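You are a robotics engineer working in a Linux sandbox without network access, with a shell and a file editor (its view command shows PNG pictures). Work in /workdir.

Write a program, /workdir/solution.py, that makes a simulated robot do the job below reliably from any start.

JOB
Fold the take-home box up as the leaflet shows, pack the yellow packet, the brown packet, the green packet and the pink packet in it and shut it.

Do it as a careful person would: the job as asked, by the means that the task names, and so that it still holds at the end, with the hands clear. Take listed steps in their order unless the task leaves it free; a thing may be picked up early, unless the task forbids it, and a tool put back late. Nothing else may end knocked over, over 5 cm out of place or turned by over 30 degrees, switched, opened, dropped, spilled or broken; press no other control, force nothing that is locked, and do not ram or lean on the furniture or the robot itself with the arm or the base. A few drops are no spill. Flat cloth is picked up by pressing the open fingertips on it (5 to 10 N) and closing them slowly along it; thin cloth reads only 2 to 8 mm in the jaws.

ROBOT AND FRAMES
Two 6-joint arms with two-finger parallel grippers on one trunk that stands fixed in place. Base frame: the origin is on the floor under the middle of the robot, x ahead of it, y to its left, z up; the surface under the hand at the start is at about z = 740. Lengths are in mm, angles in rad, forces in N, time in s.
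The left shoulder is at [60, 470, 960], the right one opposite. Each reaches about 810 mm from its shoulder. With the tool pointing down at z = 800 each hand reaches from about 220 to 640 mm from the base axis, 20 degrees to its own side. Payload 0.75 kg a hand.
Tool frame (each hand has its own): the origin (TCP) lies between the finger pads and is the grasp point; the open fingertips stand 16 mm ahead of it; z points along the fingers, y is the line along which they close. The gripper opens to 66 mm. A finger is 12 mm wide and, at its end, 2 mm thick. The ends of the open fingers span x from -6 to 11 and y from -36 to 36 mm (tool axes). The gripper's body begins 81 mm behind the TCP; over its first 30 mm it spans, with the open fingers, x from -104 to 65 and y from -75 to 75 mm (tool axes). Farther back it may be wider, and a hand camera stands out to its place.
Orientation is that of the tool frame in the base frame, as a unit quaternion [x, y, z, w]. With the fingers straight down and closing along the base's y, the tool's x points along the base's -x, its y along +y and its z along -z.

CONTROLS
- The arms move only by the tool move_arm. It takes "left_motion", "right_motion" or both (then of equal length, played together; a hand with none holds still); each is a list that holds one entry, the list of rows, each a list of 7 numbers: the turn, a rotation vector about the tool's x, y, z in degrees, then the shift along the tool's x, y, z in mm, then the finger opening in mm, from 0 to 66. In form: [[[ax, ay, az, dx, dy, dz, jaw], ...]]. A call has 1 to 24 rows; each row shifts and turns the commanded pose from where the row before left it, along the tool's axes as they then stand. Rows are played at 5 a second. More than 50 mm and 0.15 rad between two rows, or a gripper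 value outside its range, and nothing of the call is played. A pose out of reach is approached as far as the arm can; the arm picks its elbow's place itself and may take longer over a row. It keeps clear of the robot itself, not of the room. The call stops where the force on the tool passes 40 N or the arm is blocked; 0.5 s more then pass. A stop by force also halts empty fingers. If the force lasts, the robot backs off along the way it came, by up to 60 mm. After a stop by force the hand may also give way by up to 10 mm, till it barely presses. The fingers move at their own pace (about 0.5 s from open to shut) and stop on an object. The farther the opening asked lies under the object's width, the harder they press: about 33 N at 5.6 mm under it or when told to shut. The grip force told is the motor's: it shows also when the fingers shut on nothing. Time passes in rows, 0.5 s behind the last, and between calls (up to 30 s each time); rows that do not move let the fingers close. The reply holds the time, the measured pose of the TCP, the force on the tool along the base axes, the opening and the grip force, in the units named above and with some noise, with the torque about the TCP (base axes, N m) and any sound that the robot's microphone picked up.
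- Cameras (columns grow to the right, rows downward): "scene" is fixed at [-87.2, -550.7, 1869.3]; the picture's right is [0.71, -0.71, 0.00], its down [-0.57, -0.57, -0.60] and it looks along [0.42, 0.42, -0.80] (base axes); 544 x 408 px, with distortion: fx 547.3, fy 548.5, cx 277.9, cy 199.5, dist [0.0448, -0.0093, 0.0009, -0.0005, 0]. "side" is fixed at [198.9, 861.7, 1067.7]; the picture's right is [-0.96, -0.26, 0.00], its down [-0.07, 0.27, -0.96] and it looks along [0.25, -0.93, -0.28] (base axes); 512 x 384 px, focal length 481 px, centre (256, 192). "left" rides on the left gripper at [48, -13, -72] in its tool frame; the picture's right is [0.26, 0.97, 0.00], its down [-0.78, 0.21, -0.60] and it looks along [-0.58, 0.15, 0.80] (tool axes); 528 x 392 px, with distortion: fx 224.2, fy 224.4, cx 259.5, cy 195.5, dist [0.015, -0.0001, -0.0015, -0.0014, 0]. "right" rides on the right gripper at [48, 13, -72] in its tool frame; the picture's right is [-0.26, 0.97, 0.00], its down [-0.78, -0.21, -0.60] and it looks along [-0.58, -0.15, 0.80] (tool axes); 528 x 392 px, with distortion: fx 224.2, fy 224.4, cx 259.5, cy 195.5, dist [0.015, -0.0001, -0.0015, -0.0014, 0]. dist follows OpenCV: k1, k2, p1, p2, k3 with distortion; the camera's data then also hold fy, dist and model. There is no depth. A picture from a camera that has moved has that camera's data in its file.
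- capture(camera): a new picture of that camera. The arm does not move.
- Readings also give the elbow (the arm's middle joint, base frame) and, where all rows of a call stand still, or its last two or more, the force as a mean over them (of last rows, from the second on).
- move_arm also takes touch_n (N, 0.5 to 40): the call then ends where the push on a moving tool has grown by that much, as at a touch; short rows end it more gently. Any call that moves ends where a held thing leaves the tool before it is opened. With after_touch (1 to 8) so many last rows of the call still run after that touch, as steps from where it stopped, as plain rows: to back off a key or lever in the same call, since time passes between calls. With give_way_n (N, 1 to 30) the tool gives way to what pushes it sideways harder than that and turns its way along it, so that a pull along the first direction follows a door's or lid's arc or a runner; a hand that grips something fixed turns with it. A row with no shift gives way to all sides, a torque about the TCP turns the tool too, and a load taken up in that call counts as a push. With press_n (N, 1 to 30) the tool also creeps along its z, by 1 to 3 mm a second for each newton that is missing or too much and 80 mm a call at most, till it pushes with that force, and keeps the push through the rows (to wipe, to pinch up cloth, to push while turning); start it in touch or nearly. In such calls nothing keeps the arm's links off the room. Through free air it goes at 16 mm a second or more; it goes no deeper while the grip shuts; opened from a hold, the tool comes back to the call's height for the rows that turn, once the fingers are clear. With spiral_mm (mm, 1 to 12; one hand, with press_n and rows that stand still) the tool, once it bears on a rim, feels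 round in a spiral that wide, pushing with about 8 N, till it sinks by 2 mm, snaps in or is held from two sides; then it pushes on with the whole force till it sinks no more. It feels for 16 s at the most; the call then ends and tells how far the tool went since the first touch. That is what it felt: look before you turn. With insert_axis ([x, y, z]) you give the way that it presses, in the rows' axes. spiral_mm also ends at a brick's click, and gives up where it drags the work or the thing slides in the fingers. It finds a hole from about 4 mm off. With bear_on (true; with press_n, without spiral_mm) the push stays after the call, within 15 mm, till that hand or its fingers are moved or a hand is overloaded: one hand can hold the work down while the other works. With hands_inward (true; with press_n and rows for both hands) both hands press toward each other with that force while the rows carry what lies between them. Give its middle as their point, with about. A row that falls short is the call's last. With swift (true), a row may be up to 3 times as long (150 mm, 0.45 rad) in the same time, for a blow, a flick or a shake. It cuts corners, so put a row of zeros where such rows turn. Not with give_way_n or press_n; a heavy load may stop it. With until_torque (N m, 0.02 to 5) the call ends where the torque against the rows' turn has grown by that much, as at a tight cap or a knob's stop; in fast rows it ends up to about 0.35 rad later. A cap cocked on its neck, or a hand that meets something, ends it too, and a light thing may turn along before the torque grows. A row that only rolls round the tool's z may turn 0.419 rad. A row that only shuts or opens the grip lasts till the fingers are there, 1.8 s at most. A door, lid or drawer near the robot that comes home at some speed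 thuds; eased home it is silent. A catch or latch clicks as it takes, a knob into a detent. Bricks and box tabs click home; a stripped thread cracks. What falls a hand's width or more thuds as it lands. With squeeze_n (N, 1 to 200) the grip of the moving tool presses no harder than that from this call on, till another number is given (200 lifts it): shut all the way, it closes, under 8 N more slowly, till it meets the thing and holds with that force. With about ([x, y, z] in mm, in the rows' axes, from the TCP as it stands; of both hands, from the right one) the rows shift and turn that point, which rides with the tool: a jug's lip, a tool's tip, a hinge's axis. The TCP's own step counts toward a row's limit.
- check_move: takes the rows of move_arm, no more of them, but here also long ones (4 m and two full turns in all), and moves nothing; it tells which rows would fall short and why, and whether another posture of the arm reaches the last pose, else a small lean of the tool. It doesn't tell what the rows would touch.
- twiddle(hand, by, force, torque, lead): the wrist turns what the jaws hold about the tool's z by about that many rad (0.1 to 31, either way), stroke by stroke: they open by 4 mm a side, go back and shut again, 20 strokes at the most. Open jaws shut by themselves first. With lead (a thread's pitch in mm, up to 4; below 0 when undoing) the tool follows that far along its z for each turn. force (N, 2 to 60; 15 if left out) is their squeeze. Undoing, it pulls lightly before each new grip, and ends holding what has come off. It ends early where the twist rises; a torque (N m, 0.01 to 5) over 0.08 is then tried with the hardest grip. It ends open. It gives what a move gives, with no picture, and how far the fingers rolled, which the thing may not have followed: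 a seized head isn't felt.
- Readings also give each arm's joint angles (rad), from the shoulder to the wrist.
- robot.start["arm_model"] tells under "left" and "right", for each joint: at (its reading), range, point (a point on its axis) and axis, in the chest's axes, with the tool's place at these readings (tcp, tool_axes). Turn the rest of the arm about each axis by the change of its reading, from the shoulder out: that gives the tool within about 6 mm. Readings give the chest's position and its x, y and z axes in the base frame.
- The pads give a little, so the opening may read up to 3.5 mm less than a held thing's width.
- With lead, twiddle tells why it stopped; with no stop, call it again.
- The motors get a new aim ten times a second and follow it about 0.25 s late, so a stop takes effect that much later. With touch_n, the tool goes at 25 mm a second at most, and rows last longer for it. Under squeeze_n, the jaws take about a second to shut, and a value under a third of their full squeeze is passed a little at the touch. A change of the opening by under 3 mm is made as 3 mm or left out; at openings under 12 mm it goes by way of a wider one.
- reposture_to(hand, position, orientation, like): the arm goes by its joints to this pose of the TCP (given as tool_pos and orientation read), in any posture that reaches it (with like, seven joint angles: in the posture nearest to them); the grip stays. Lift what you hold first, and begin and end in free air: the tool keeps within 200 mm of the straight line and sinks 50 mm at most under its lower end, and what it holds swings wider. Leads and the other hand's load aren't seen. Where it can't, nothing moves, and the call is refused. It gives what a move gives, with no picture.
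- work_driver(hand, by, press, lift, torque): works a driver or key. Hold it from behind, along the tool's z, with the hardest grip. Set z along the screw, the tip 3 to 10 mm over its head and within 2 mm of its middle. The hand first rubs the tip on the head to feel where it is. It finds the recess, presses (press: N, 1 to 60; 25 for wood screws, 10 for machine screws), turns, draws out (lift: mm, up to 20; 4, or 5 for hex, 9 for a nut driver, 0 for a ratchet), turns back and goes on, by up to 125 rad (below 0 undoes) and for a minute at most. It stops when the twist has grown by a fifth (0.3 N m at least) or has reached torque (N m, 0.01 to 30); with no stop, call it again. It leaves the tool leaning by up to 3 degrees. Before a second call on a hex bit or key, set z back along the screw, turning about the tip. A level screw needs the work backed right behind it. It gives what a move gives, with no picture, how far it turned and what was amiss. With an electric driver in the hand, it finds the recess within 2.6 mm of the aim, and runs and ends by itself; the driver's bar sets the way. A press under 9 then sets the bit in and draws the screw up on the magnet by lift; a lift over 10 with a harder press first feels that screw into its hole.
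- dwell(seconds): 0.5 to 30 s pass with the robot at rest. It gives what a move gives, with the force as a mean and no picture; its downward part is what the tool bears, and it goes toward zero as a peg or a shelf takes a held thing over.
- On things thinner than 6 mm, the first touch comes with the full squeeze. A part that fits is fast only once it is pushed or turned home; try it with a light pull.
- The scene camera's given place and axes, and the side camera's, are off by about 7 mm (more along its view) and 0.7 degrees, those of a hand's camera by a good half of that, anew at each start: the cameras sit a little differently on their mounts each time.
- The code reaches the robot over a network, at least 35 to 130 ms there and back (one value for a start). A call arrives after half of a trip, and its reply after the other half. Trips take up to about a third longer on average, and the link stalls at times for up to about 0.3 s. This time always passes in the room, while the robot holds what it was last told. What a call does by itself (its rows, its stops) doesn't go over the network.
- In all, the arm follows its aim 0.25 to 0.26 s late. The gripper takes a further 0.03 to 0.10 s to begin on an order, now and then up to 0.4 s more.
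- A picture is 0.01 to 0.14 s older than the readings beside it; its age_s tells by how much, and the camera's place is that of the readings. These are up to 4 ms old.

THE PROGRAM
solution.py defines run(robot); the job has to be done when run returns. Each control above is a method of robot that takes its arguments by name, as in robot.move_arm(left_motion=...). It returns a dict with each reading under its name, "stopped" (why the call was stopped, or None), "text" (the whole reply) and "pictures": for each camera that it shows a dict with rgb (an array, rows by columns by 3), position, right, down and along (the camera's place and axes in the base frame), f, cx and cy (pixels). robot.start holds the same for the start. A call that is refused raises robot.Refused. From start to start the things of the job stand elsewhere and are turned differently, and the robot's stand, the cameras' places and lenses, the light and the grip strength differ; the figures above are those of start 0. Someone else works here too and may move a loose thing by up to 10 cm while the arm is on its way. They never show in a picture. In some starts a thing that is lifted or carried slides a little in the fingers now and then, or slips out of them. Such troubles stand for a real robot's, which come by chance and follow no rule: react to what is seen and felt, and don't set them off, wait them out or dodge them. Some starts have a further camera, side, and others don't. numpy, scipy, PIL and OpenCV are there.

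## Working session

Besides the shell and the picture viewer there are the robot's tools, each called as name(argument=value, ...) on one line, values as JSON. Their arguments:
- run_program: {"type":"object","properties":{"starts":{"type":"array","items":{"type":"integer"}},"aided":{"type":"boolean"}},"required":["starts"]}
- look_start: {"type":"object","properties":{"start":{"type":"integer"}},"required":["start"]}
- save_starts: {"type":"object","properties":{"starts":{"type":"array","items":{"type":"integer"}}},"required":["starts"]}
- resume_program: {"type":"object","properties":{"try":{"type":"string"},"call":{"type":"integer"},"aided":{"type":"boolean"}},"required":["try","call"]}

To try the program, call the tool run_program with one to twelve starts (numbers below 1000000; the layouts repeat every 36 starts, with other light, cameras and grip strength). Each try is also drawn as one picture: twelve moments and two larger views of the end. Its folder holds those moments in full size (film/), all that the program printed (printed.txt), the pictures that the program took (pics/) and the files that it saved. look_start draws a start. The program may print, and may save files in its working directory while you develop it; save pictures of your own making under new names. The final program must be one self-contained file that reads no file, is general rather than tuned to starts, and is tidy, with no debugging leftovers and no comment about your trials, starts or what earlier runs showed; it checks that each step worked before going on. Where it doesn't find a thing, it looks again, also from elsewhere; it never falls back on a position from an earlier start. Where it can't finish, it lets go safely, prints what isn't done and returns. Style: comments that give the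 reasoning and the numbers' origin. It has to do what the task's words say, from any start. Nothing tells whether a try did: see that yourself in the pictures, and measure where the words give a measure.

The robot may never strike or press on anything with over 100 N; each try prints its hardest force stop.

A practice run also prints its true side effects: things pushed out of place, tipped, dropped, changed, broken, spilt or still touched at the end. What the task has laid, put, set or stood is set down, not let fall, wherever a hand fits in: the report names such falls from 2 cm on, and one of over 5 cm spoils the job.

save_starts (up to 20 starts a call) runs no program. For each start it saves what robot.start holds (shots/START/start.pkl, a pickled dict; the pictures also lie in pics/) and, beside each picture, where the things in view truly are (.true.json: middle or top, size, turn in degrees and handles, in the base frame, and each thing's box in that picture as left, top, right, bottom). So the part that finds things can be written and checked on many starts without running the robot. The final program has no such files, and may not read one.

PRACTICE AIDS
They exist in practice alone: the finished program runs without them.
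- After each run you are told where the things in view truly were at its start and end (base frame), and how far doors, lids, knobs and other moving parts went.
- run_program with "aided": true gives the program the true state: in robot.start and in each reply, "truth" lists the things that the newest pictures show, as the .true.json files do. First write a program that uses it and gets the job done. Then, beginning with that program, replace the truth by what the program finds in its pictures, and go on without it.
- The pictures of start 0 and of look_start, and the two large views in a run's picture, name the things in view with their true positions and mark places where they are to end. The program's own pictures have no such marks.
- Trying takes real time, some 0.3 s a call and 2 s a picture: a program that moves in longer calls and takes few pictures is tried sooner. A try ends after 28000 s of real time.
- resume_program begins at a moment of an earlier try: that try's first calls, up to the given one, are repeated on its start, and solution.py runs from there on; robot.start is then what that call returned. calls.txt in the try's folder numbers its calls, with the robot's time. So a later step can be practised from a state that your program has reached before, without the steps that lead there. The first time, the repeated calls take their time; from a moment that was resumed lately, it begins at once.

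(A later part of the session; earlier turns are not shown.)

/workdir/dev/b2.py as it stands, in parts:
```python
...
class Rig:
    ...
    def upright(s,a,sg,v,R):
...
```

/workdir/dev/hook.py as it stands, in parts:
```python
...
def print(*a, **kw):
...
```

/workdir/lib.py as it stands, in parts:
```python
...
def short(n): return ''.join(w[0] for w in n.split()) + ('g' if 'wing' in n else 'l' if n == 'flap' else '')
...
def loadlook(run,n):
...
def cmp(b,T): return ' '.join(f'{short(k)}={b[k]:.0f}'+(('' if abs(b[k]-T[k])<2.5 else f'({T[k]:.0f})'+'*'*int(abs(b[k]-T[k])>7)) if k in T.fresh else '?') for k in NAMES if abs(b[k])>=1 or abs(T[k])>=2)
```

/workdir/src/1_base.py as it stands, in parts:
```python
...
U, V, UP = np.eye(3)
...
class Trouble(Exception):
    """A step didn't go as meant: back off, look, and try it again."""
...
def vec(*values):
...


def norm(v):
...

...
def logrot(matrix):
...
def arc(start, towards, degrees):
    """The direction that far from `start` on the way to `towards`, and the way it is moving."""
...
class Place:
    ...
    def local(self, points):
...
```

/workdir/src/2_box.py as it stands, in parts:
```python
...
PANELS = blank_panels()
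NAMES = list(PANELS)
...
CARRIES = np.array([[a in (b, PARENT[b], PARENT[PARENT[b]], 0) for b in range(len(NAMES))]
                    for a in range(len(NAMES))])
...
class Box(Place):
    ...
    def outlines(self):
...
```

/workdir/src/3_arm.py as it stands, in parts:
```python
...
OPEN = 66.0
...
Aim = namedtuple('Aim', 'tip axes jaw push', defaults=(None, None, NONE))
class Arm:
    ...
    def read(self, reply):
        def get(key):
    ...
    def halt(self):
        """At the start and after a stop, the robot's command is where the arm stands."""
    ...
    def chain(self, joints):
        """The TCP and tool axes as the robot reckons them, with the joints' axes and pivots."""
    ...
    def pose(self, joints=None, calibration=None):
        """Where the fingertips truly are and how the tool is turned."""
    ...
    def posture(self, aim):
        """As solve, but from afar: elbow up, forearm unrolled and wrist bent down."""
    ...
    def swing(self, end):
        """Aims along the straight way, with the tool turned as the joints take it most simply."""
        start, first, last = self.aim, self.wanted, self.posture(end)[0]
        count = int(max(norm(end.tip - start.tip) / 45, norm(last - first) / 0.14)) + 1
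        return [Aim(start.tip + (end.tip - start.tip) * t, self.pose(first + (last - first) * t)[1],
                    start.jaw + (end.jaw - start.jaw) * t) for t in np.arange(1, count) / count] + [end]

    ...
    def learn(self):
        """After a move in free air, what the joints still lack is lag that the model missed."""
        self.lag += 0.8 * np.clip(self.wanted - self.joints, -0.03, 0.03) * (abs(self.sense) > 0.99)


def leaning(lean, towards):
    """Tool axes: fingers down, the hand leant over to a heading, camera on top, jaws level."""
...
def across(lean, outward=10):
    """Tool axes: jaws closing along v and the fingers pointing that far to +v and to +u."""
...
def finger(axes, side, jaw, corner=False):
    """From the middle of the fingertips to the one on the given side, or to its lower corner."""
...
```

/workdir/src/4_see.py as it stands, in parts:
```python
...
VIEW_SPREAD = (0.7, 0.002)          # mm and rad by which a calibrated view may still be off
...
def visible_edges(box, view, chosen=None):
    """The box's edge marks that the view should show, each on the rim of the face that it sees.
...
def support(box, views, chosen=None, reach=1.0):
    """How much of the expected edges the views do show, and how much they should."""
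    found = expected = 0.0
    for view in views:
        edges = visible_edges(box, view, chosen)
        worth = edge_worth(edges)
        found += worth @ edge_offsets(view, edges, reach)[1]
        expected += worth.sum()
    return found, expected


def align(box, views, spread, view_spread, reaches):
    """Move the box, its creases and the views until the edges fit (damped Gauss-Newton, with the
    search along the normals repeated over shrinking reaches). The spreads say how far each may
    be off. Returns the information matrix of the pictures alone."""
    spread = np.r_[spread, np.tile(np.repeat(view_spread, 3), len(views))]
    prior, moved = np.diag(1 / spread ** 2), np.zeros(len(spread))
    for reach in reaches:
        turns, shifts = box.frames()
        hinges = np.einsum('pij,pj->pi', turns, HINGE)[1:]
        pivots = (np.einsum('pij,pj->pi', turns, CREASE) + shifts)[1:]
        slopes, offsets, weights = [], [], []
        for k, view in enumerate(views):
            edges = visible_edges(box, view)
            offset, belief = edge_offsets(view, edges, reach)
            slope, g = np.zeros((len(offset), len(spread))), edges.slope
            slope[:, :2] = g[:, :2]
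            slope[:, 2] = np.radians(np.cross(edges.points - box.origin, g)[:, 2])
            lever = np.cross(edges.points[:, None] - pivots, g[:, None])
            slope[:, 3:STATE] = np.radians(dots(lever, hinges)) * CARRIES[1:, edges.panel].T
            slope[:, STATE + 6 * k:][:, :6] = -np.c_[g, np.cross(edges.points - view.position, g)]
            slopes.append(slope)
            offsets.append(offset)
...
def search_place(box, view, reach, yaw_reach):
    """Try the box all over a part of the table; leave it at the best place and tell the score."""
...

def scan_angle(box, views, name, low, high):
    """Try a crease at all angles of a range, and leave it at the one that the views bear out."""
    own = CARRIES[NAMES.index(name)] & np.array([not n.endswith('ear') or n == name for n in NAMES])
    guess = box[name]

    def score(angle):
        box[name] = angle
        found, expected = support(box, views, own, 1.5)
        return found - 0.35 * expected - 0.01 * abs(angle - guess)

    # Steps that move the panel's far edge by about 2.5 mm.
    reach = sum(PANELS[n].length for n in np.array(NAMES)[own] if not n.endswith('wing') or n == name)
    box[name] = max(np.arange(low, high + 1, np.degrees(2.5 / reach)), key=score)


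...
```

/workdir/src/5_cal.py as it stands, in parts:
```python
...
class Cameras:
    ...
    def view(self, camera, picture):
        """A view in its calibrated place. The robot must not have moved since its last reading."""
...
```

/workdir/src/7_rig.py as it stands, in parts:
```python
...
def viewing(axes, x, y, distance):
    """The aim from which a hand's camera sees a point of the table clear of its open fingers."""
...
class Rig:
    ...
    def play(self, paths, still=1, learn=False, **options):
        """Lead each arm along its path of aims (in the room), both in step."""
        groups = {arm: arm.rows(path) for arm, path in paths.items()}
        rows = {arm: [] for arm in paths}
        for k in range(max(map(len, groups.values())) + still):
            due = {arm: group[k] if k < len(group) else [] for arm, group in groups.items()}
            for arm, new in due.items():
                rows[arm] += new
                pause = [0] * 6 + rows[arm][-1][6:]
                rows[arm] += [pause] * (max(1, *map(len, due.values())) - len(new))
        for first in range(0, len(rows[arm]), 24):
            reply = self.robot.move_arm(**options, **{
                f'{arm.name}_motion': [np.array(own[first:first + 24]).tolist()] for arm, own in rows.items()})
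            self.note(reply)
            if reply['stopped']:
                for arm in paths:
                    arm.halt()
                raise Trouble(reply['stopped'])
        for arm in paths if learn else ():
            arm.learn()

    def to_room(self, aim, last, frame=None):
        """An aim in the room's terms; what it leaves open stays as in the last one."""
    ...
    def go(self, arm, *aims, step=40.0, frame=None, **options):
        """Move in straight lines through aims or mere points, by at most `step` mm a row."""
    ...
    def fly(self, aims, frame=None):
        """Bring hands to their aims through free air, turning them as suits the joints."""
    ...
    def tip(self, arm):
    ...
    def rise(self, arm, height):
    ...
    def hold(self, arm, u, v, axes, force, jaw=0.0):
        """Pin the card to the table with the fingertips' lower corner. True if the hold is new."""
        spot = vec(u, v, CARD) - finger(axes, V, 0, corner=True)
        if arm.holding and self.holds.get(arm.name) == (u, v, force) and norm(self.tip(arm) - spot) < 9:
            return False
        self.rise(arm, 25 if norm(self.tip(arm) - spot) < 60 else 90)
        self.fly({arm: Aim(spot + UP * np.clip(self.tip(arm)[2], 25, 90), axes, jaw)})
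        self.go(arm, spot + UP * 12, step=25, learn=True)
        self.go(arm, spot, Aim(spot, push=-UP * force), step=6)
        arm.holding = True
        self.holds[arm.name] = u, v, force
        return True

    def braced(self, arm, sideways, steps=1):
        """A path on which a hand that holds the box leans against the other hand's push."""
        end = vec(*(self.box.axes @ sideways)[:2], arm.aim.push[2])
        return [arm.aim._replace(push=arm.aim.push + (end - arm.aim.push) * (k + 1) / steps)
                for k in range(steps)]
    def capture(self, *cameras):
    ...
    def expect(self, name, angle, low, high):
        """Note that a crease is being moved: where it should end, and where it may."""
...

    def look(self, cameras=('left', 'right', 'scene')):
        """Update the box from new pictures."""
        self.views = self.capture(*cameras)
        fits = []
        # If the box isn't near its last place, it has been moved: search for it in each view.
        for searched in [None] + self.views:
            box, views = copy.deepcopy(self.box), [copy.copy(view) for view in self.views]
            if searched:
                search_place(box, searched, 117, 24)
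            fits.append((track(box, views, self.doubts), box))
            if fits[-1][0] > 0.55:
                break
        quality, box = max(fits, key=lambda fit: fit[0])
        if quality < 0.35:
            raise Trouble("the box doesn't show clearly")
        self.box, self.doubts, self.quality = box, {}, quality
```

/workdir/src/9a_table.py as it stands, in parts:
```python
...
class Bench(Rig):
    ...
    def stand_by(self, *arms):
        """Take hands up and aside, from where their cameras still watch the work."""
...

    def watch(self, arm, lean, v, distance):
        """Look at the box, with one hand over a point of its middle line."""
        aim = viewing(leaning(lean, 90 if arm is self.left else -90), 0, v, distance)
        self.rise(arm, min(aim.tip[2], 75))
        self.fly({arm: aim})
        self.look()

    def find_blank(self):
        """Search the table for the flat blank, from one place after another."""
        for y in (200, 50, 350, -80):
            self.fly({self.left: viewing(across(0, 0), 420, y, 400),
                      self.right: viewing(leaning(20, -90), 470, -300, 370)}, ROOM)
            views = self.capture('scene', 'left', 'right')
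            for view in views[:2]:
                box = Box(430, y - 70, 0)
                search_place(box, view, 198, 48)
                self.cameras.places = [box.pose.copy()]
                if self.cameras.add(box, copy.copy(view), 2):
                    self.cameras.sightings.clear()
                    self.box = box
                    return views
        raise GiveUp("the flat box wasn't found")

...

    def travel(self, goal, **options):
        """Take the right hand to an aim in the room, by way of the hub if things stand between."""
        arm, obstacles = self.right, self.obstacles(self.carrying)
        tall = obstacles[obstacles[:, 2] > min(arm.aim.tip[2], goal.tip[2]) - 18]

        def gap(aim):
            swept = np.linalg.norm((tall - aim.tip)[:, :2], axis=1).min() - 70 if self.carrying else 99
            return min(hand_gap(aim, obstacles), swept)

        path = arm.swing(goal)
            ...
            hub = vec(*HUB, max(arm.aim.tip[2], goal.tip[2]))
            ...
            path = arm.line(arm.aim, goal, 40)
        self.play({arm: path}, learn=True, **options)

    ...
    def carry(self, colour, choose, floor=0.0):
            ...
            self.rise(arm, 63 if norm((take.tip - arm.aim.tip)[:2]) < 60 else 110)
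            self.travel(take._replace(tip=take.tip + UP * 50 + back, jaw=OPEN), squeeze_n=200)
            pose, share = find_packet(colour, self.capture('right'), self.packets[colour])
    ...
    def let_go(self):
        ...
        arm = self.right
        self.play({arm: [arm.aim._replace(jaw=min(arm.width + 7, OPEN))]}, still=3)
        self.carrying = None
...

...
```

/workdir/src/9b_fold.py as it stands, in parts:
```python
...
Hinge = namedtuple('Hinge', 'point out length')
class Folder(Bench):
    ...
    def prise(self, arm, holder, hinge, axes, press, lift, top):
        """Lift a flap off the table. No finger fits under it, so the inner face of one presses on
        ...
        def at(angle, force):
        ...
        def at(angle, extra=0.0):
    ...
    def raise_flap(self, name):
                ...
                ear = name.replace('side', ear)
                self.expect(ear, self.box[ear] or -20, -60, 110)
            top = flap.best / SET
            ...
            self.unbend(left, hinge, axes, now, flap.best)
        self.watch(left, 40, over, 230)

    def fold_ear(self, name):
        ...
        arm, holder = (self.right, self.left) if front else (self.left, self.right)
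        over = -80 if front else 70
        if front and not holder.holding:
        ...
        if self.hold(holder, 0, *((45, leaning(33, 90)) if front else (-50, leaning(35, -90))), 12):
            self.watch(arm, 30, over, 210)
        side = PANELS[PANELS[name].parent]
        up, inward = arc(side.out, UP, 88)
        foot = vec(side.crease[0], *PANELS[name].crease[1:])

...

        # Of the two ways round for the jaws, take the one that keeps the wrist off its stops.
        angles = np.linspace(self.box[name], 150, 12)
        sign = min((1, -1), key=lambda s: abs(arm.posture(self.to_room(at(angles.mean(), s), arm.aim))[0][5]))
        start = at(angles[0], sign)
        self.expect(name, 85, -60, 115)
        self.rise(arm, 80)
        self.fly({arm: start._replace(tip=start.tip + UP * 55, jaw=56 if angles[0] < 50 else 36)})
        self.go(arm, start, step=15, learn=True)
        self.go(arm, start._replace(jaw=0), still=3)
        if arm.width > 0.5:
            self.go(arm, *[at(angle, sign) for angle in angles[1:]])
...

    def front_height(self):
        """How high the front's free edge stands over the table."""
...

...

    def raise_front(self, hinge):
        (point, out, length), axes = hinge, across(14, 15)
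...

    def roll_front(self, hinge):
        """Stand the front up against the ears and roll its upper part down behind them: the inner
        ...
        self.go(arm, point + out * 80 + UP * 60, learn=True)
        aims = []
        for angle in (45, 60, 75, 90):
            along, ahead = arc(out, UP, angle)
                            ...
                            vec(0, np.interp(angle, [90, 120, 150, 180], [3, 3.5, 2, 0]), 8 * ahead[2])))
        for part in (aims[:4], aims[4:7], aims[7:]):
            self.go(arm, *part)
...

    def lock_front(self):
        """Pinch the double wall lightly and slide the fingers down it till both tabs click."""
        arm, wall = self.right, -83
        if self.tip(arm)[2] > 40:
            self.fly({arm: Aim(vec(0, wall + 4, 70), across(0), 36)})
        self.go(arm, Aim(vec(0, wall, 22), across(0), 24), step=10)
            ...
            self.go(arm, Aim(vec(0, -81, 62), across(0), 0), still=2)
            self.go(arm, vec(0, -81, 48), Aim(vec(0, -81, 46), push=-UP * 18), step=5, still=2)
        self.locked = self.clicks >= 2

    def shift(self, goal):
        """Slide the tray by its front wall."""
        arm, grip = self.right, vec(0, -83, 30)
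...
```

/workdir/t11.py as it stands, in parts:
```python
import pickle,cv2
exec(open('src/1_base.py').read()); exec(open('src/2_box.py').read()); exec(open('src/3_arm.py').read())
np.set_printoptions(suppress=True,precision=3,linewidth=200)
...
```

```bash
cd /workdir && python3 - <<'EOF'
import re
def sub(f, a, b, n=1):
    s=open('src/'+f).read(); assert s.count(a)>=1, (f,a); assert n!=1 or s.count(a)==1, (f,a,s.count(a)); open('src/'+f,'w').write(s.replace(a,b))
def between(f, a, b, new):
    s=open('src/'+f).read(); i=s.index(a); j=s.index(b,i) if b else len(s); open('src/'+f,'w').write(s[:i]+new+s[j:])
open('ed.py','w').write('''def sub(f, a, b, n=1):
    s=open('/workdir/src/'+f).read(); assert s.count(a)>=1, (f,a); assert n!=1 or s.count(a)==1, (f,a,s.count(a)); open('/workdir/src/'+f,'w').write(s.replace(a,b))
def between(f, a, b, new):
    s=open('/workdir/src/'+f).read(); assert s.count(a)==1, (f,a,s.count(a)); i=s.index(a); j=s.index(b,i) if b else len(s); open('/workdir/src/'+f,'w').write(s[:i]+new+s[j:])
''')
# ---- vision
sub('4_see.py','def align(box, views, spread, view_spread, reaches):','def align(box, views, spread, view_spread, reaches, chosen=None):')
sub('4_see.py','''            edges = visible_edges(box, view)
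            offset, belief''','''            edges = visible_edges(box, view, chosen)
            offset, belief''')
between('4_see.py','def scan_angle(',None,'''# Creases whose angles are searched together, as the one's panel hides in the other's error.
PAIRS = [('front wall', 'inner wall'), ('back wall', 'lid')]


def moving_with(name):
    """The panels that tell a crease's angle. Ears are left out: they are searched on their own."""
    return CARRIES[NAMES.index(name)] & np.array([n == name or not n.endswith('ear') for n in NAMES])


def scan(box, views, ranges):
    """Try creases at all angles of their ranges, and leave them as the views bear out best."""
    own, guess = moving_with(next(iter(ranges))), box.angles.copy()
    step = 2.5 * len(ranges)            # mm at the panel's far edge

    def score(angles):
        for name, angle in zip(ranges, angles):
            box[name] = angle
        if 'inner wall' in ranges:      # the narrow wall top can't be told apart; it goes along
            box['wall top'] = box['inner wall']
        found, expected = support(box, views, own, 0.6 * step)
        return found - 0.35 * expected - 0.01 * norm(box.angles - guess)

    def choices(name):
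        parts = np.array(NAMES)[moving_with(name)]
        lever = sum(PANELS[n].length for n in parts if n == name or not n.endswith('wing'))
        lever *= 2 if name == 'inner wall' else 1
        return np.arange(ranges[name][0], ranges[name][1] + 1, np.degrees(step / lever))

    score(max(itertools.product(*map(choices, ranges)), key=score))


def track(box, views, doubts):
    """Fit the box's place and angles to calibrated views; `doubts` names the creases that have
    been moved, each with the range it may be in. Returns how well the views bear the fit out,
    and the doubts that they leave."""
    guess = box.angles.copy()
    spread = np.r_[12, 12, 3, np.where(box.angles[1:] == 0, 1e-6, 3)]
    certain = ~CARRIES[[NAMES.index(name) for name in doubts]].any(0)
    align(box, views, spread, VIEW_SPREAD, (12, 8, 5, 3), certain)
    groups = [pair for pair in PAIRS if set(pair) <= set(doubts)]
    groups += [(name,) for name in NAMES if name in doubts and not any(name in g for g in groups)]
    for group in groups:
        scan(box, views, {name: doubts[name] for name in group})
    spread[3:][box.angles[1:] != guess[1:]] = 5
    align(box, views, spread, VIEW_SPREAD, (4, 3, 2, 2))
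    box.angles[1:][spread[3:] < 1] = 0      # a crease that was never bent stays flat
    left = {}
    for group in groups:
        found, expected = support(box, views, moving_with(group[0]))
        if found < max(5, 0.45 * expected):
            left.update({name: doubts[name] for name in group})
            box.angles = np.where(moving_with(group[0]), guess, box.angles)
    found, expected = support(box, views)
    return found / max(expected, 60), left
''')
# ---- rig
sub('7_rig.py','''                for arm in paths:
                    arm.halt()''','''                self.left.halt()
                self.right.halt()''')
between('7_rig.py','    def look(self',None,'''    def look(self):
        """Update the box from new pictures."""
        self.views = self.capture(*(arm.name for arm in (self.left, self.right) if not arm.holding), 'scene')
        fits = []
        # If the box isn't near its last place, it has been moved: search for it in each view.
        for searched in [None] + self.views:
            box, views = copy.deepcopy(self.box), [copy.copy(view) for view in self.views]
            if searched:
                search_place(box, searched, 117, 24)
            fits.append((*track(box, views, self.doubts), box))
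            if fits[-1][0] > 0.55:
                break
        self.quality, doubts, box = max(fits, key=lambda fit: fit[0])
        if self.quality < 0.35:
            raise Trouble("the box doesn't show clearly")
        self.box, self.doubts = box, doubts
''')
between('7_rig.py','        if arm.holding and self.holds.get','        self.rise(arm, 25 if','''        if arm.holding and self.holds.get(arm.name) == (u, v) and norm(self.tip(arm) - spot) < 12:
            self.press(arm, force)
            return False
''')
sub('7_rig.py','''        self.holds[arm.name] = u, v, force
        return True
''','''        self.holds[arm.name] = u, v
        return True

    def press(self, arm, force):
        if abs(arm.aim.push[2] + force) > 1:
            self.play({arm: [arm.aim._replace(push=-UP * force)]})
''')
# ---- arm
between('3_arm.py','        count = int(max(norm(end.tip - start.tip) / 45','        return [Aim(start.tip + (end.tip - start.tip) * t, self.pose(','''        turned = [self.chain(first + (last - first) * t)[1] for t in np.linspace(0, 1, 9)]
        spin = 8 * max(norm(logrot(a.T @ b)) for a, b in zip(turned, turned[1:]))
        count = int(max(norm(end.tip - start.tip) / 44, spin / 0.135, max(abs(last - first)) / 0.16)) + 1
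''')
sub('3_arm.py','''        self.lag += 0.8 * np.clip(self.wanted - self.joints, -0.03, 0.03) * (abs(self.sense) > 0.99)
''','''        self.lag += 0.8 * np.clip(self.wanted - self.joints, -0.03, 0.03) * (abs(self.sense) > 0.99)
''')
# ---- table
between('9a_table.py','    def watch(self','    def find_blank','''    def watch(self, arm, lean, v, distance, name=None):
        """Look at the box, with one hand over a point of its middle line; and from other
        places too, as long as the named crease stays in doubt."""
        towards = 90 if arm is self.left else -90
        for less, farther, higher in ((0, 0, 0), (15, 25, 50), (0, -35, 25)):
            aim = viewing(leaning(lean - less, towards), 0, v + farther * np.sign(towards), distance + higher)
            self.rise(arm, min(aim.tip[2], 75))
            self.fly({arm: aim})
            self.look()
            if name not in self.doubts:
                return
''' + '\n')
sub('9a_table.py',"OPEN))]}, still=3)","OPEN))]}, still=3, squeeze_n=200)")
sub('9a_table.py',"jaw=OPEN), squeeze_n=200)","jaw=OPEN))")
sub('9a_table.py',"    def travel(self, goal, **options):","    def travel(self, goal):")
sub('9a_table.py',"self.play({arm: path}, learn=True, **options)","self.play({arm: path}, learn=True)")
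# ---- fold
sub('9b_fold.py',"self.expect(ear, self.box[ear] or -20, -60, 110)","self.expect(ear, self.box[ear] or -38, -60, 110)    # the table bends it back")
sub('9b_fold.py',"        self.watch(left, 40, over, 230)","        self.watch(left, 40, over, 230, name)")
between('9b_fold.py',"        over = -80 if front else 70","        side = PANELS[PANELS[name].parent]",'''        view = arm, 30, -112 if front else 112, 235, name
        if front and not holder.holding:
            self.stand_by(arm)
        if self.hold(holder, 0, *((45, leaning(33, 90)) if front else (-50, leaning(35, -90))), 12) or name in self.doubts:
            self.watch(*view)
''')
between('9b_fold.py',"        # Of the two ways round for the jaws","        self.expect(name, 85, -60, 115)",'''        # Of the two ways round for the jaws, take the one that keeps the wrist off its stops.
        # Even so it can't follow an ear that is bent far back: the shutting jaws bring that in.
        now = self.box[name]
        angles = np.linspace(max(now, -15), 150, 12)
        sign = min((1, -1), key=lambda s: abs(arm.posture(self.to_room(at(angles.mean(), s), arm.aim))[0][5]))
        start = at(angles[0], sign)._replace(tip=at((now + angles[0]) / 2, sign).tip)
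''')
sub('9b_fold.py',"        self.go(arm, start._replace(jaw=0), still=3)\n        if arm.width","        self.go(arm, at(angles[0], sign)._replace(jaw=0), still=3)\n        if arm.width")
sub('9b_fold.py',"        self.watch(arm, 30, over, 210)\n\n    def front_height","        self.watch(*view)\n\n    def front_height")
between('9b_fold.py',"    def front_height","    def raise_front",'''    def front_edge(self):
        """From the front's lowest crease to the middle of its free edge."""
        edge = self.box.outlines()[NAMES.index('inner wall')][2:].mean(0)
        return self.box.local(edge) - PANELS['front wall'].crease

    def rolled(self):
        return self.box['wall top'] + self.box['inner wall']

    def fold_front(self):
        """Take the front a stage on: off the table, up, or over the ears and home."""
        left, right = self.left, self.right
        if not left.holding:
            self.stand_by(right)
        if self.hold(left, 0, 38, leaning(33, 90), 19 if self.box['front wall'] < 30 else 12):
            self.watch(right, 30, -90, 220, 'front wall')
        wall, rolled, edge = self.box['front wall'], self.rolled(), self.front_edge()
        hinge = Hinge(PANELS['front wall'].crease, -V, norm(edge))
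        if wall < 30:
            self.expect('front wall', 12 if edge[2] < 8 else 45, 0, 75)
            self.expect('inner wall', 2, -6, 20)
            if edge[2] < 8:
                self.prise(right, left, hinge, across(8, 15), 10, 2.5, 46)
            else:
                self.raise_front(hinge)
        else:
            self.clicks = 0
            self.expect('front wall', 89, 25, 95)
            self.expect('inner wall', 90, 0, 100)
            self.box['wall top'] = 90
            if wall < 80 or rolled < 160:
                self.roll_front(hinge, wall, rolled)
            self.lock_front()
        self.watch(right, 30, -90 if wall < 30 else -55, 220, 'front wall')
        self.locked = self.clicks >= 2 and self.box['front wall'] > 80

''')
between('9b_fold.py',"    def roll_front","        aims = []\n        for angle, lean, jaw in stages",'''    def roll_front(self, hinge, wall, rolled):
        """Stand the front up against the ears and roll its upper part down behind them: the inner
        finger turns it over while the outer one keeps the wall upright."""
        arm, (point, out, length), axes = self.right, hinge, across(42)
        # The inner wall's angle from flat, the hand's lean, and the opening that keeps the outer
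        # finger at the wall.
        stages = [(90, 42, 43), (105, 42, 43), (120, 42, 43), (135, 42, 43), (150, 36, 46), (165, 28, 45),
                  (180, 20, 42), (195, 14, 39), (210, 8, 35), (225, 4, 31)]
        if rolled < 55:     # still straight enough for the inner finger to push it up near its edge
            jaw, side, radius, first = 43, V, length - 11, wall - 15
        else:               # it passes under the inner finger while the outer one pushes the wall
            jaw, side, radius, first, stages = OPEN, out, 35, wall - 25, stages[4:]
        aims = []
        for angle in np.linspace(first, 90, 6):
            along, ahead = arc(out, UP, angle)
            aims.append(Aim(point + along * radius - ahead * 3 - finger(axes, side, jaw), axes, jaw,
                            ahead * (3 if side is V else 6) * (angle > wall)))
        self.fly({arm: aims[0]._replace(tip=vec(0, aims[0].tip[1] - 15, 105))})
        self.go(arm, aims[0].tip - V * 5, learn=True)
        self.go(arm, *aims[1:])
''')
sub('9b_fold.py',"        for part in (aims[:4], aims[4:7], aims[7:]):","        for part in filter(None, (aims[:-6], aims[-6:-3], aims[-3:])):")
sub('9b_fold.py',"        arm, wall = self.right, -83\n","        arm, wall = self.right, -83\n        self.press(self.left, 6)\n")
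sub('9b_fold.py',"        self.locked = self.clicks >= 2\n\n    def shift","\n    def shift")
sub('9b_fold.py',"            self.go(arm, vec(0, -81, 48), Aim(vec(0, -81, 46), push=-UP * 18), step=5, still=2)\n","            self.go(arm, vec(0, -81, 48), Aim(vec(0, -81, 46), push=-UP * 18), step=5, still=2)\n",1)
EOF
cat > t19.py <<'EOF'
from lib import *
# replay looks with the current tracker
import re
for run in sys.argv[1:]:
    run,_,sel=run.partition(':')
    for f in sorted(glob.glob(f'runs/{run}/look_*.pkl')):
        n=int(f[-7:-4])
        if sel and not eval(sel,dict(n=n)): continue
        d=loadlook(run,n); D=dict(d['doubts']); b=d['P']
        if not D: continue
        if 'wall top' in D: D={'front wall':(25,95),'inner wall':(0,100)}
        elif 'inner wall' in D and D['inner wall'][0]<-10: D={'front wall':(0,75),'inner wall':(-6,20)}
        t=time.time(); q,left=track(b,d['V'],D)
        print(run,n,'q%.2f'%q,'%.1fs'%(time.time()-t),(b.pose-d['T'].pose).round(1),cmp(b,d['T']),[short(k) for k in left])
EOF
python3 t19.py "049_start20:n>200" "049_start3:n>290" "049_start18:n>190" "049_start9:n>220" | sed -E 's/(ns|nbe|fs|fbe)=[-0-9()?]+ //g'
```

```text
049_start20 215 q0.79 0.4s [-1.3 -2.5  0.1] nfe=83 ffe=85 fw=4 wt=3(-1) iw=3(-0) nwg=2? fwg=-1? fl=2? []
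049_start20 228 q0.78 0.4s [-1.  -2.6 -0. ] nfe=83 ffe=86 fw=13 nwg=2? fwg=-1? fl=1? []
049_start20 236 q0.78 0.4s [-1.4 -1.3 -0.1] nfe=82 ffe=87 fw=46 nwg=2? fwg=-1? fl=1? []
049_start20 264 q0.78 1.5s [-1.2 -1.7 -0.2] nfe=84(87) ffe=87 fw=51 wt=84(57)* iw=85(34)* nwg=2? fwg=-1? fl=2? []
049_start20 281 q0.76 1.4s [-1.4 -2.8 -0. ] nfe=84 ffe=87 fw=48(42) wt=43(57)* iw=43(34)* bw=1 nwg=2 []
049_start3 294 q0.71 0.4s [3.5 4.4 0.4] nfe=86 ffe=90(86) fw=10(4) wt=-5(6)* iw=-5(-0) fwg=1? fl=-2? []
049_start3 307 q0.72 0.4s [3.7 4.4 0.5] nfe=86 ffe=89(86) fw=16(10) wt=-5(7)* iw=-5(0) fwg=1? fl=-1? []
049_start3 315 q0.73 0.4s [3.5 5.5 0.6] nfe=85 ffe=88 fw=47(44) wt=1(8)* iw=1 fwg=1? fl=-1? []
049_start3 339 q0.28 1.5s [ 5.5 25.2  0.3] nfe=85(87) ffe=88 fw=89(52)* wt=85(55)* iw=95(63)* bw=2 fwg=1? ['fw', 'iw']
049_start3 363 q0.52 1.5s [3.3 4.5 0.7] nfe=85(88) ffe=88 fw=89(52)* wt=85(55)* iw=95(56)* bw=1 fwg=3 fl=-2 ['fw', 'iw']
049_start18 198 q0.77 0.4s [2.6 0.1 0.7] nfe=85 ffe=86 fw=12(4)* wt=-4(6)* iw=-4(-0) nwg=1? fwg=-1? []
049_start18 206 q0.80 0.4s [2.5 0.2 0.3] nfe=85 ffe=86 fw=46 wt=1(7) nwg=1? fwg=-1? []
049_start18 234 q0.80 1.8s [ 1.8 -0.1  0.3] nfe=86 ffe=86 fw=39(51)* wt=14(8) iw=14(1)* nwg=1? fwg=-1? []
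049_start18 251 q0.81 1.4s [2.3 0.6 0.4] nfe=85 ffe=86 fw=39 wt=4(7) iw=4 nwg=1? fwg=-1? []
049_start18 268 q0.81 1.3s [1.5 0.4 0.4] nfe=84 ffe=86 fw=37(40) wt=6 iw=6(1) nwg=1? fwg=-1? []
049_start9 229 q0.75 0.4s [-2.  -3.9 -0.3] nfe=86 ffe=87 fw=10(4) wt=-5(3)* iw=-5(-1) []
049_start9 242 q0.76 0.4s [-1.9 -3.9 -0.5] nfe=85 ffe=87 fw=14(11) wt=-3(5)* iw=-4(0) []
049_start9 250 q0.77 0.4s [-2.3 -3.3 -0.4] nfe=85 ffe=88 fw=46 wt=1(6) iw=1 []
049_start9 278 q0.82 1.2s [-1.3 -3.2 -0.1] nfe=84 ffe=88(86) fw=39(51)* wt=13(6)* iw=13(1)* bw=-1 []
049_start9 295 q0.83 1.2s [-1.4 -3.3 -0.4] nfe=84 ffe=88(86) fw=34(40) wt=7 iw=7(1) bw=-1 []
```

```bash
cd /workdir && ls && wc -l src/*.py && cat b.sh && cat src/1_base.py src/2_box.py
```

```text
__pycache__
b.sh
dev
ed.py
lib.py
mont.py
pics
runs
shots
solution.py
src
start0
t1.py
t10.py
t11.py
t12.py
t13.py
t14.py
t15.py
t16.py
t17.py
t18.py
t19.py
t2.py
t3.py
t4.py
t5.py
t6.py
t7.py
t8.py
t9.py
truthutil.py
v
    96 src/1_base.py
   132 src/2_box.py
   166 src/3_arm.py
   301 src/4_see.py
   121 src/5_cal.py
   143 src/6_things.py
   142 src/7_rig.py
   138 src/8_plan.py
   255 src/9a_table.py
   320 src/9b_fold.py
   266 src/9c_lid.py
  2080 total
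#!/bin/bash
# dev build: sh b.sh "OVERRIDE=True,STOP='pack'"     clean build: sh b.sh clean
cd /workdir
if [ "$1" = clean ]; then cat src/*.py > solution.py; else { cat src/*.py; echo; echo "CFGTEXT = '''CFG.update(dict($1))''' "; cat dev/hook.py; } > solution.py; fi
python3 -m py_compile solution.py && echo built
"""Fold a take-home box from its flat blank, pack four packets in it and shut it.

Units are mm, N and s; angles are in degrees, except for joints and rotation vectors (rad).
Most moves are laid out in the box's own frame: its origin is on the table under the middle of
the box's base, u points away from the robot, v from the front wall to the lid, z up.
"""
import copy
import itertools
from collections import Counter, namedtuple

import cv2
import numpy as np
from scipy.optimize import least_squares, minimize
from scipy.spatial.transform import Rotation

TABLE = 740.0                       # height of the table top, from the job's description
U, V, UP = np.eye(3)
NONE = np.zeros(3)


class Trouble(Exception):
    """A step didn't go as meant: back off, look, and try it again."""


class GiveUp(Exception):
    """The job can't be finished."""


# ------------------------------------------------------------------------------------ geometry

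def vec(*values):
    return np.array(values, float)


def norm(v):
    return float(np.linalg.norm(v))


def unit(v):
    return np.asarray(v, float) / (norm(v) + 1e-12)


def rot(w):
    """The matrix of a rotation vector."""
    angle = norm(w)
    x, y, z = unit(w)
    k = np.array([[0, -z, y], [z, 0, -x], [-y, x, 0]])
    return np.eye(3) + np.sin(angle) * k + (1 - np.cos(angle)) * k @ k


def logrot(matrix):
    return Rotation.from_matrix(matrix).as_rotvec()


def turn(axis, degrees):
    return rot(axis * np.radians(degrees))


def squared(columns):
    """The rotation matrix nearest to three rounded axes."""
    return Rotation.from_matrix(np.array(columns, float).T).as_matrix()


def arc(start, towards, degrees):
    """The direction that far from `start` on the way to `towards`, and the way it is moving."""
    c, s = np.cos(np.radians(degrees)), np.sin(np.radians(degrees))
    return start * c + towards * s, towards * c - start * s


def heading(v):
    return np.degrees(np.arctan2(v[1], v[0]))


def wrap(degrees, period=360):
    return (degrees + period / 2) % period - period / 2


class Place:
    """A frame that lies on the table: x, y and the turn about the vertical."""

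    def __init__(self, x, y, yaw):
        self.pose = vec(x, y, yaw)

    @property
    def axes(self):
        return turn(UP, self.pose[2])

    @property
    def origin(self):
        return vec(self.pose[0], self.pose[1], TABLE)

    def world(self, points):
        return np.asarray(points, float) @ self.axes.T + self.origin

    def local(self, points):
        return (points - self.origin) @ self.axes
# ------------------------------------------------------------------------------------- the box
# The blank's measures are taken from pictures of it. The card is 3 mm thick and creases about
# its middle plane. "Near" and "far" are as seen from the robot.

CARD = 3.0
MID = CARD / 2
Panel = namedtuple('Panel', 'parent crease out length outline cuts')


def blank_panels():
    """Each panel: its parent, a point on its crease, the way it lies from there when flat, how
    far it reaches, its (convex) outline in the flat blank and the lines along which it is cut."""
    panels = {}

    def add(name, parent, crease, out, outline, cut, more=()):
        outline = np.array(outline, float)
        cuts = [(outline[i], outline[(i + 1) % len(outline)]) for i in cut]
        cuts += [(vec(*a), vec(*b)) for a, b in more]
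        length = ((outline - crease) @ out[:2]).max()
        panels[name] = Panel(parent, vec(*crease, MID), out, length, outline, cuts)

    def strip(v0, half0, v1, half1):
        return [(-half0, v0), (half0, v0), (half1, v1), (-half1, v1)]

    add('base', None, (0, 0), V, strip(-86.5, 91.5, 86.5, 91.5), ())
    for s, hand in ((-1, 'near'), (1, 'far')):
        def flip(*points):
            return [(s * u, v) for u, v in points]
        side = hand + ' side'
        add(side, 'base', (s * 91.5, 0), s * U,
            flip((91.5, -83.2), (135, -83.2), (135, 83.2), (91.5, 83.2)), [1])
        add(hand + ' front ear', side, (s * 113.5, -83.2), -V,
            flip((94.3, -83.2), (94.3, -138.7), (123.3, -138.7), (133, -119.3), (133, -83.2)),
            [1, 2, 3])
        add(hand + ' back ear', side, (s * 113.5, 83.2), V,
            flip((94.3, 83.2), (94.3, 133.4), (123.3, 133.4), (133, 114), (133, 83.2)), [1, 2, 3])
    add('front wall', 'base', (0, -86.5), -V, strip(-86.5, 91.5, -129.6, 91.5), [1, 3])
    add('wall top', 'front wall', (0, -129.6), -V, strip(-129.6, 88.8, -136.3, 88.3), ())
    add('inner wall', 'wall top', (0, -136.3), -V, strip(-136.3, 88.3, -176.2, 85.6), [1, 3],
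        [((a, v), (b, v)) for a, b, v in ((-85.6, -67.5, -176.2), (-65, -34, -179.1),
                                          (-31.5, 31.5, -176.2), (34, 65, -179.1),
                                          (67.5, 85.6, -176.2))])
    add('back wall', 'base', (0, 86.5), V, strip(86.5, 91.5, 129.8, 91.5), [1, 3])
    add('lid', 'back wall', (0, 129.8), V, strip(129.8, 86.8, 293, 86.8), ())
    for s, hand in ((-1, 'near'), (1, 'far')):
        curve = ((86.8, 135.7), (93, 136.8), (101, 143), (111, 154.5), (121, 174), (121, 272),
                 (86.8, 285))
        add(hand + ' wing', 'lid', (s * 86.8, 220), s * U, [(s * u, v) for u, v in curve],
            [1, 2, 3, 4, 5])
    add('flap', 'lid', (0, 293), V, strip(293, 81.7, 328, 69.3), [1, 2, 3])
    return panels


PANELS = blank_panels()
NAMES = list(PANELS)
STATE = 3 + len(NAMES) - 1          # unknowns: the place, and an angle for all but the base
PARENT = np.array([NAMES.index(panel.parent or 'base') for panel in PANELS.values()])
CREASE = np.array([panel.crease for panel in PANELS.values()])
HINGE = np.array([np.cross(panel.out, UP) for panel in PANELS.values()])
# CARRIES[a, b]: panel b turns with the crease of panel a. No chain is longer than three creases.
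CARRIES = np.array([[a in (b, PARENT[b], PARENT[PARENT[b]], 0) for b in range(len(NAMES))]
                    for a in range(len(NAMES))])
SLOTS = [((s * 31.5, v), (s * 68, v), way) for s in (-1, 1) for v, way in ((-82.1, 1), (-77.6, -1))]
MARK_SPACING = 5.0


class Box(Place):
    """Where the box lies, and the angle of each crease (0 is flat, 90 is as in the shut box)."""

    def __init__(self, x, y, yaw):
        super().__init__(x, y, yaw)
        self.angles = np.zeros(len(NAMES))

    def __getitem__(self, name):
        return self.angles[NAMES.index(name)]

    def __setitem__(self, name, angle):
        self.angles[NAMES.index(name)] = angle

    def frames(self):
        """For each panel the rotation and shift that take it from the flat blank to the room."""
        turns = Rotation.from_rotvec(HINGE * np.radians(self.angles)[:, None]).as_matrix()
        shifts = CREASE - np.einsum('pij,pj->pi', turns, CREASE)
        turns[0], shifts[0] = self.axes, self.origin
        for k, parent in list(enumerate(PARENT))[1:]:
            turns[k], shifts[k] = turns[parent] @ turns[k], turns[parent] @ shifts[k] + shifts[parent]
        return turns, shifts

    def outlines(self):
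        return [np.c_[panel.outline, np.full(len(panel.outline), MID)] @ axes.T + shift
                for panel, axes, shift in zip(PANELS.values(), *self.frames())]


def fences():
    """Each panel's outline as eight half planes: a point is within if point @ out < at."""
    outs, ats = np.zeros((len(NAMES), 2, 8)), np.ones((len(NAMES), 1, 8))
    for k, panel in enumerate(PANELS.values()):
        for i, (a, b) in enumerate(zip(panel.outline, np.roll(panel.outline, -1, axis=0))):
            outs[k, :, i] = outward(a, b, panel)
            ats[k, 0, i] = a @ outs[k, :, i]
    return outs, ats


def outward(a, b, panel):
    out = unit([b[1] - a[1], a[0] - b[0]])
    return out * np.sign(out @ (a - panel.outline.mean(0)))


def edge_marks():
    """Points along the cut edges and creases: place, outward way, panel, and whether it is cut."""
    marks = []

    def add(a, b, out, panel, cut):
        length = norm(b - a)
        count = max(1, round((length - 4) / MARK_SPACING))
        for k in range(count):
            point = a + (b - a) * (2 + (k + 0.5) / count * (length - 4)) / length
            marks.append((vec(*point, MID), vec(*out, 0), NAMES.index(panel), cut))

    for name, panel in PANELS.items():
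        for a, b in panel.cuts:
            add(a, b, outward(a, b, panel), name, True)
        if panel.parent:
            root = [p for p in panel.outline if abs((p - panel.crease[:2]) @ panel.out[:2]) < 0.1]
            add(root[0], root[-1], -panel.out[:2], name, False)
    for a, b, way in SLOTS:
        add(vec(*a), vec(*b), (0, way), 'base', True)
    return [np.array(column) for column in zip(*marks)]


MARK_AT, MARK_OUT, MARK_PANEL, MARK_CUT = edge_marks()
FENCE_OUT, FENCE_AT = fences()
```

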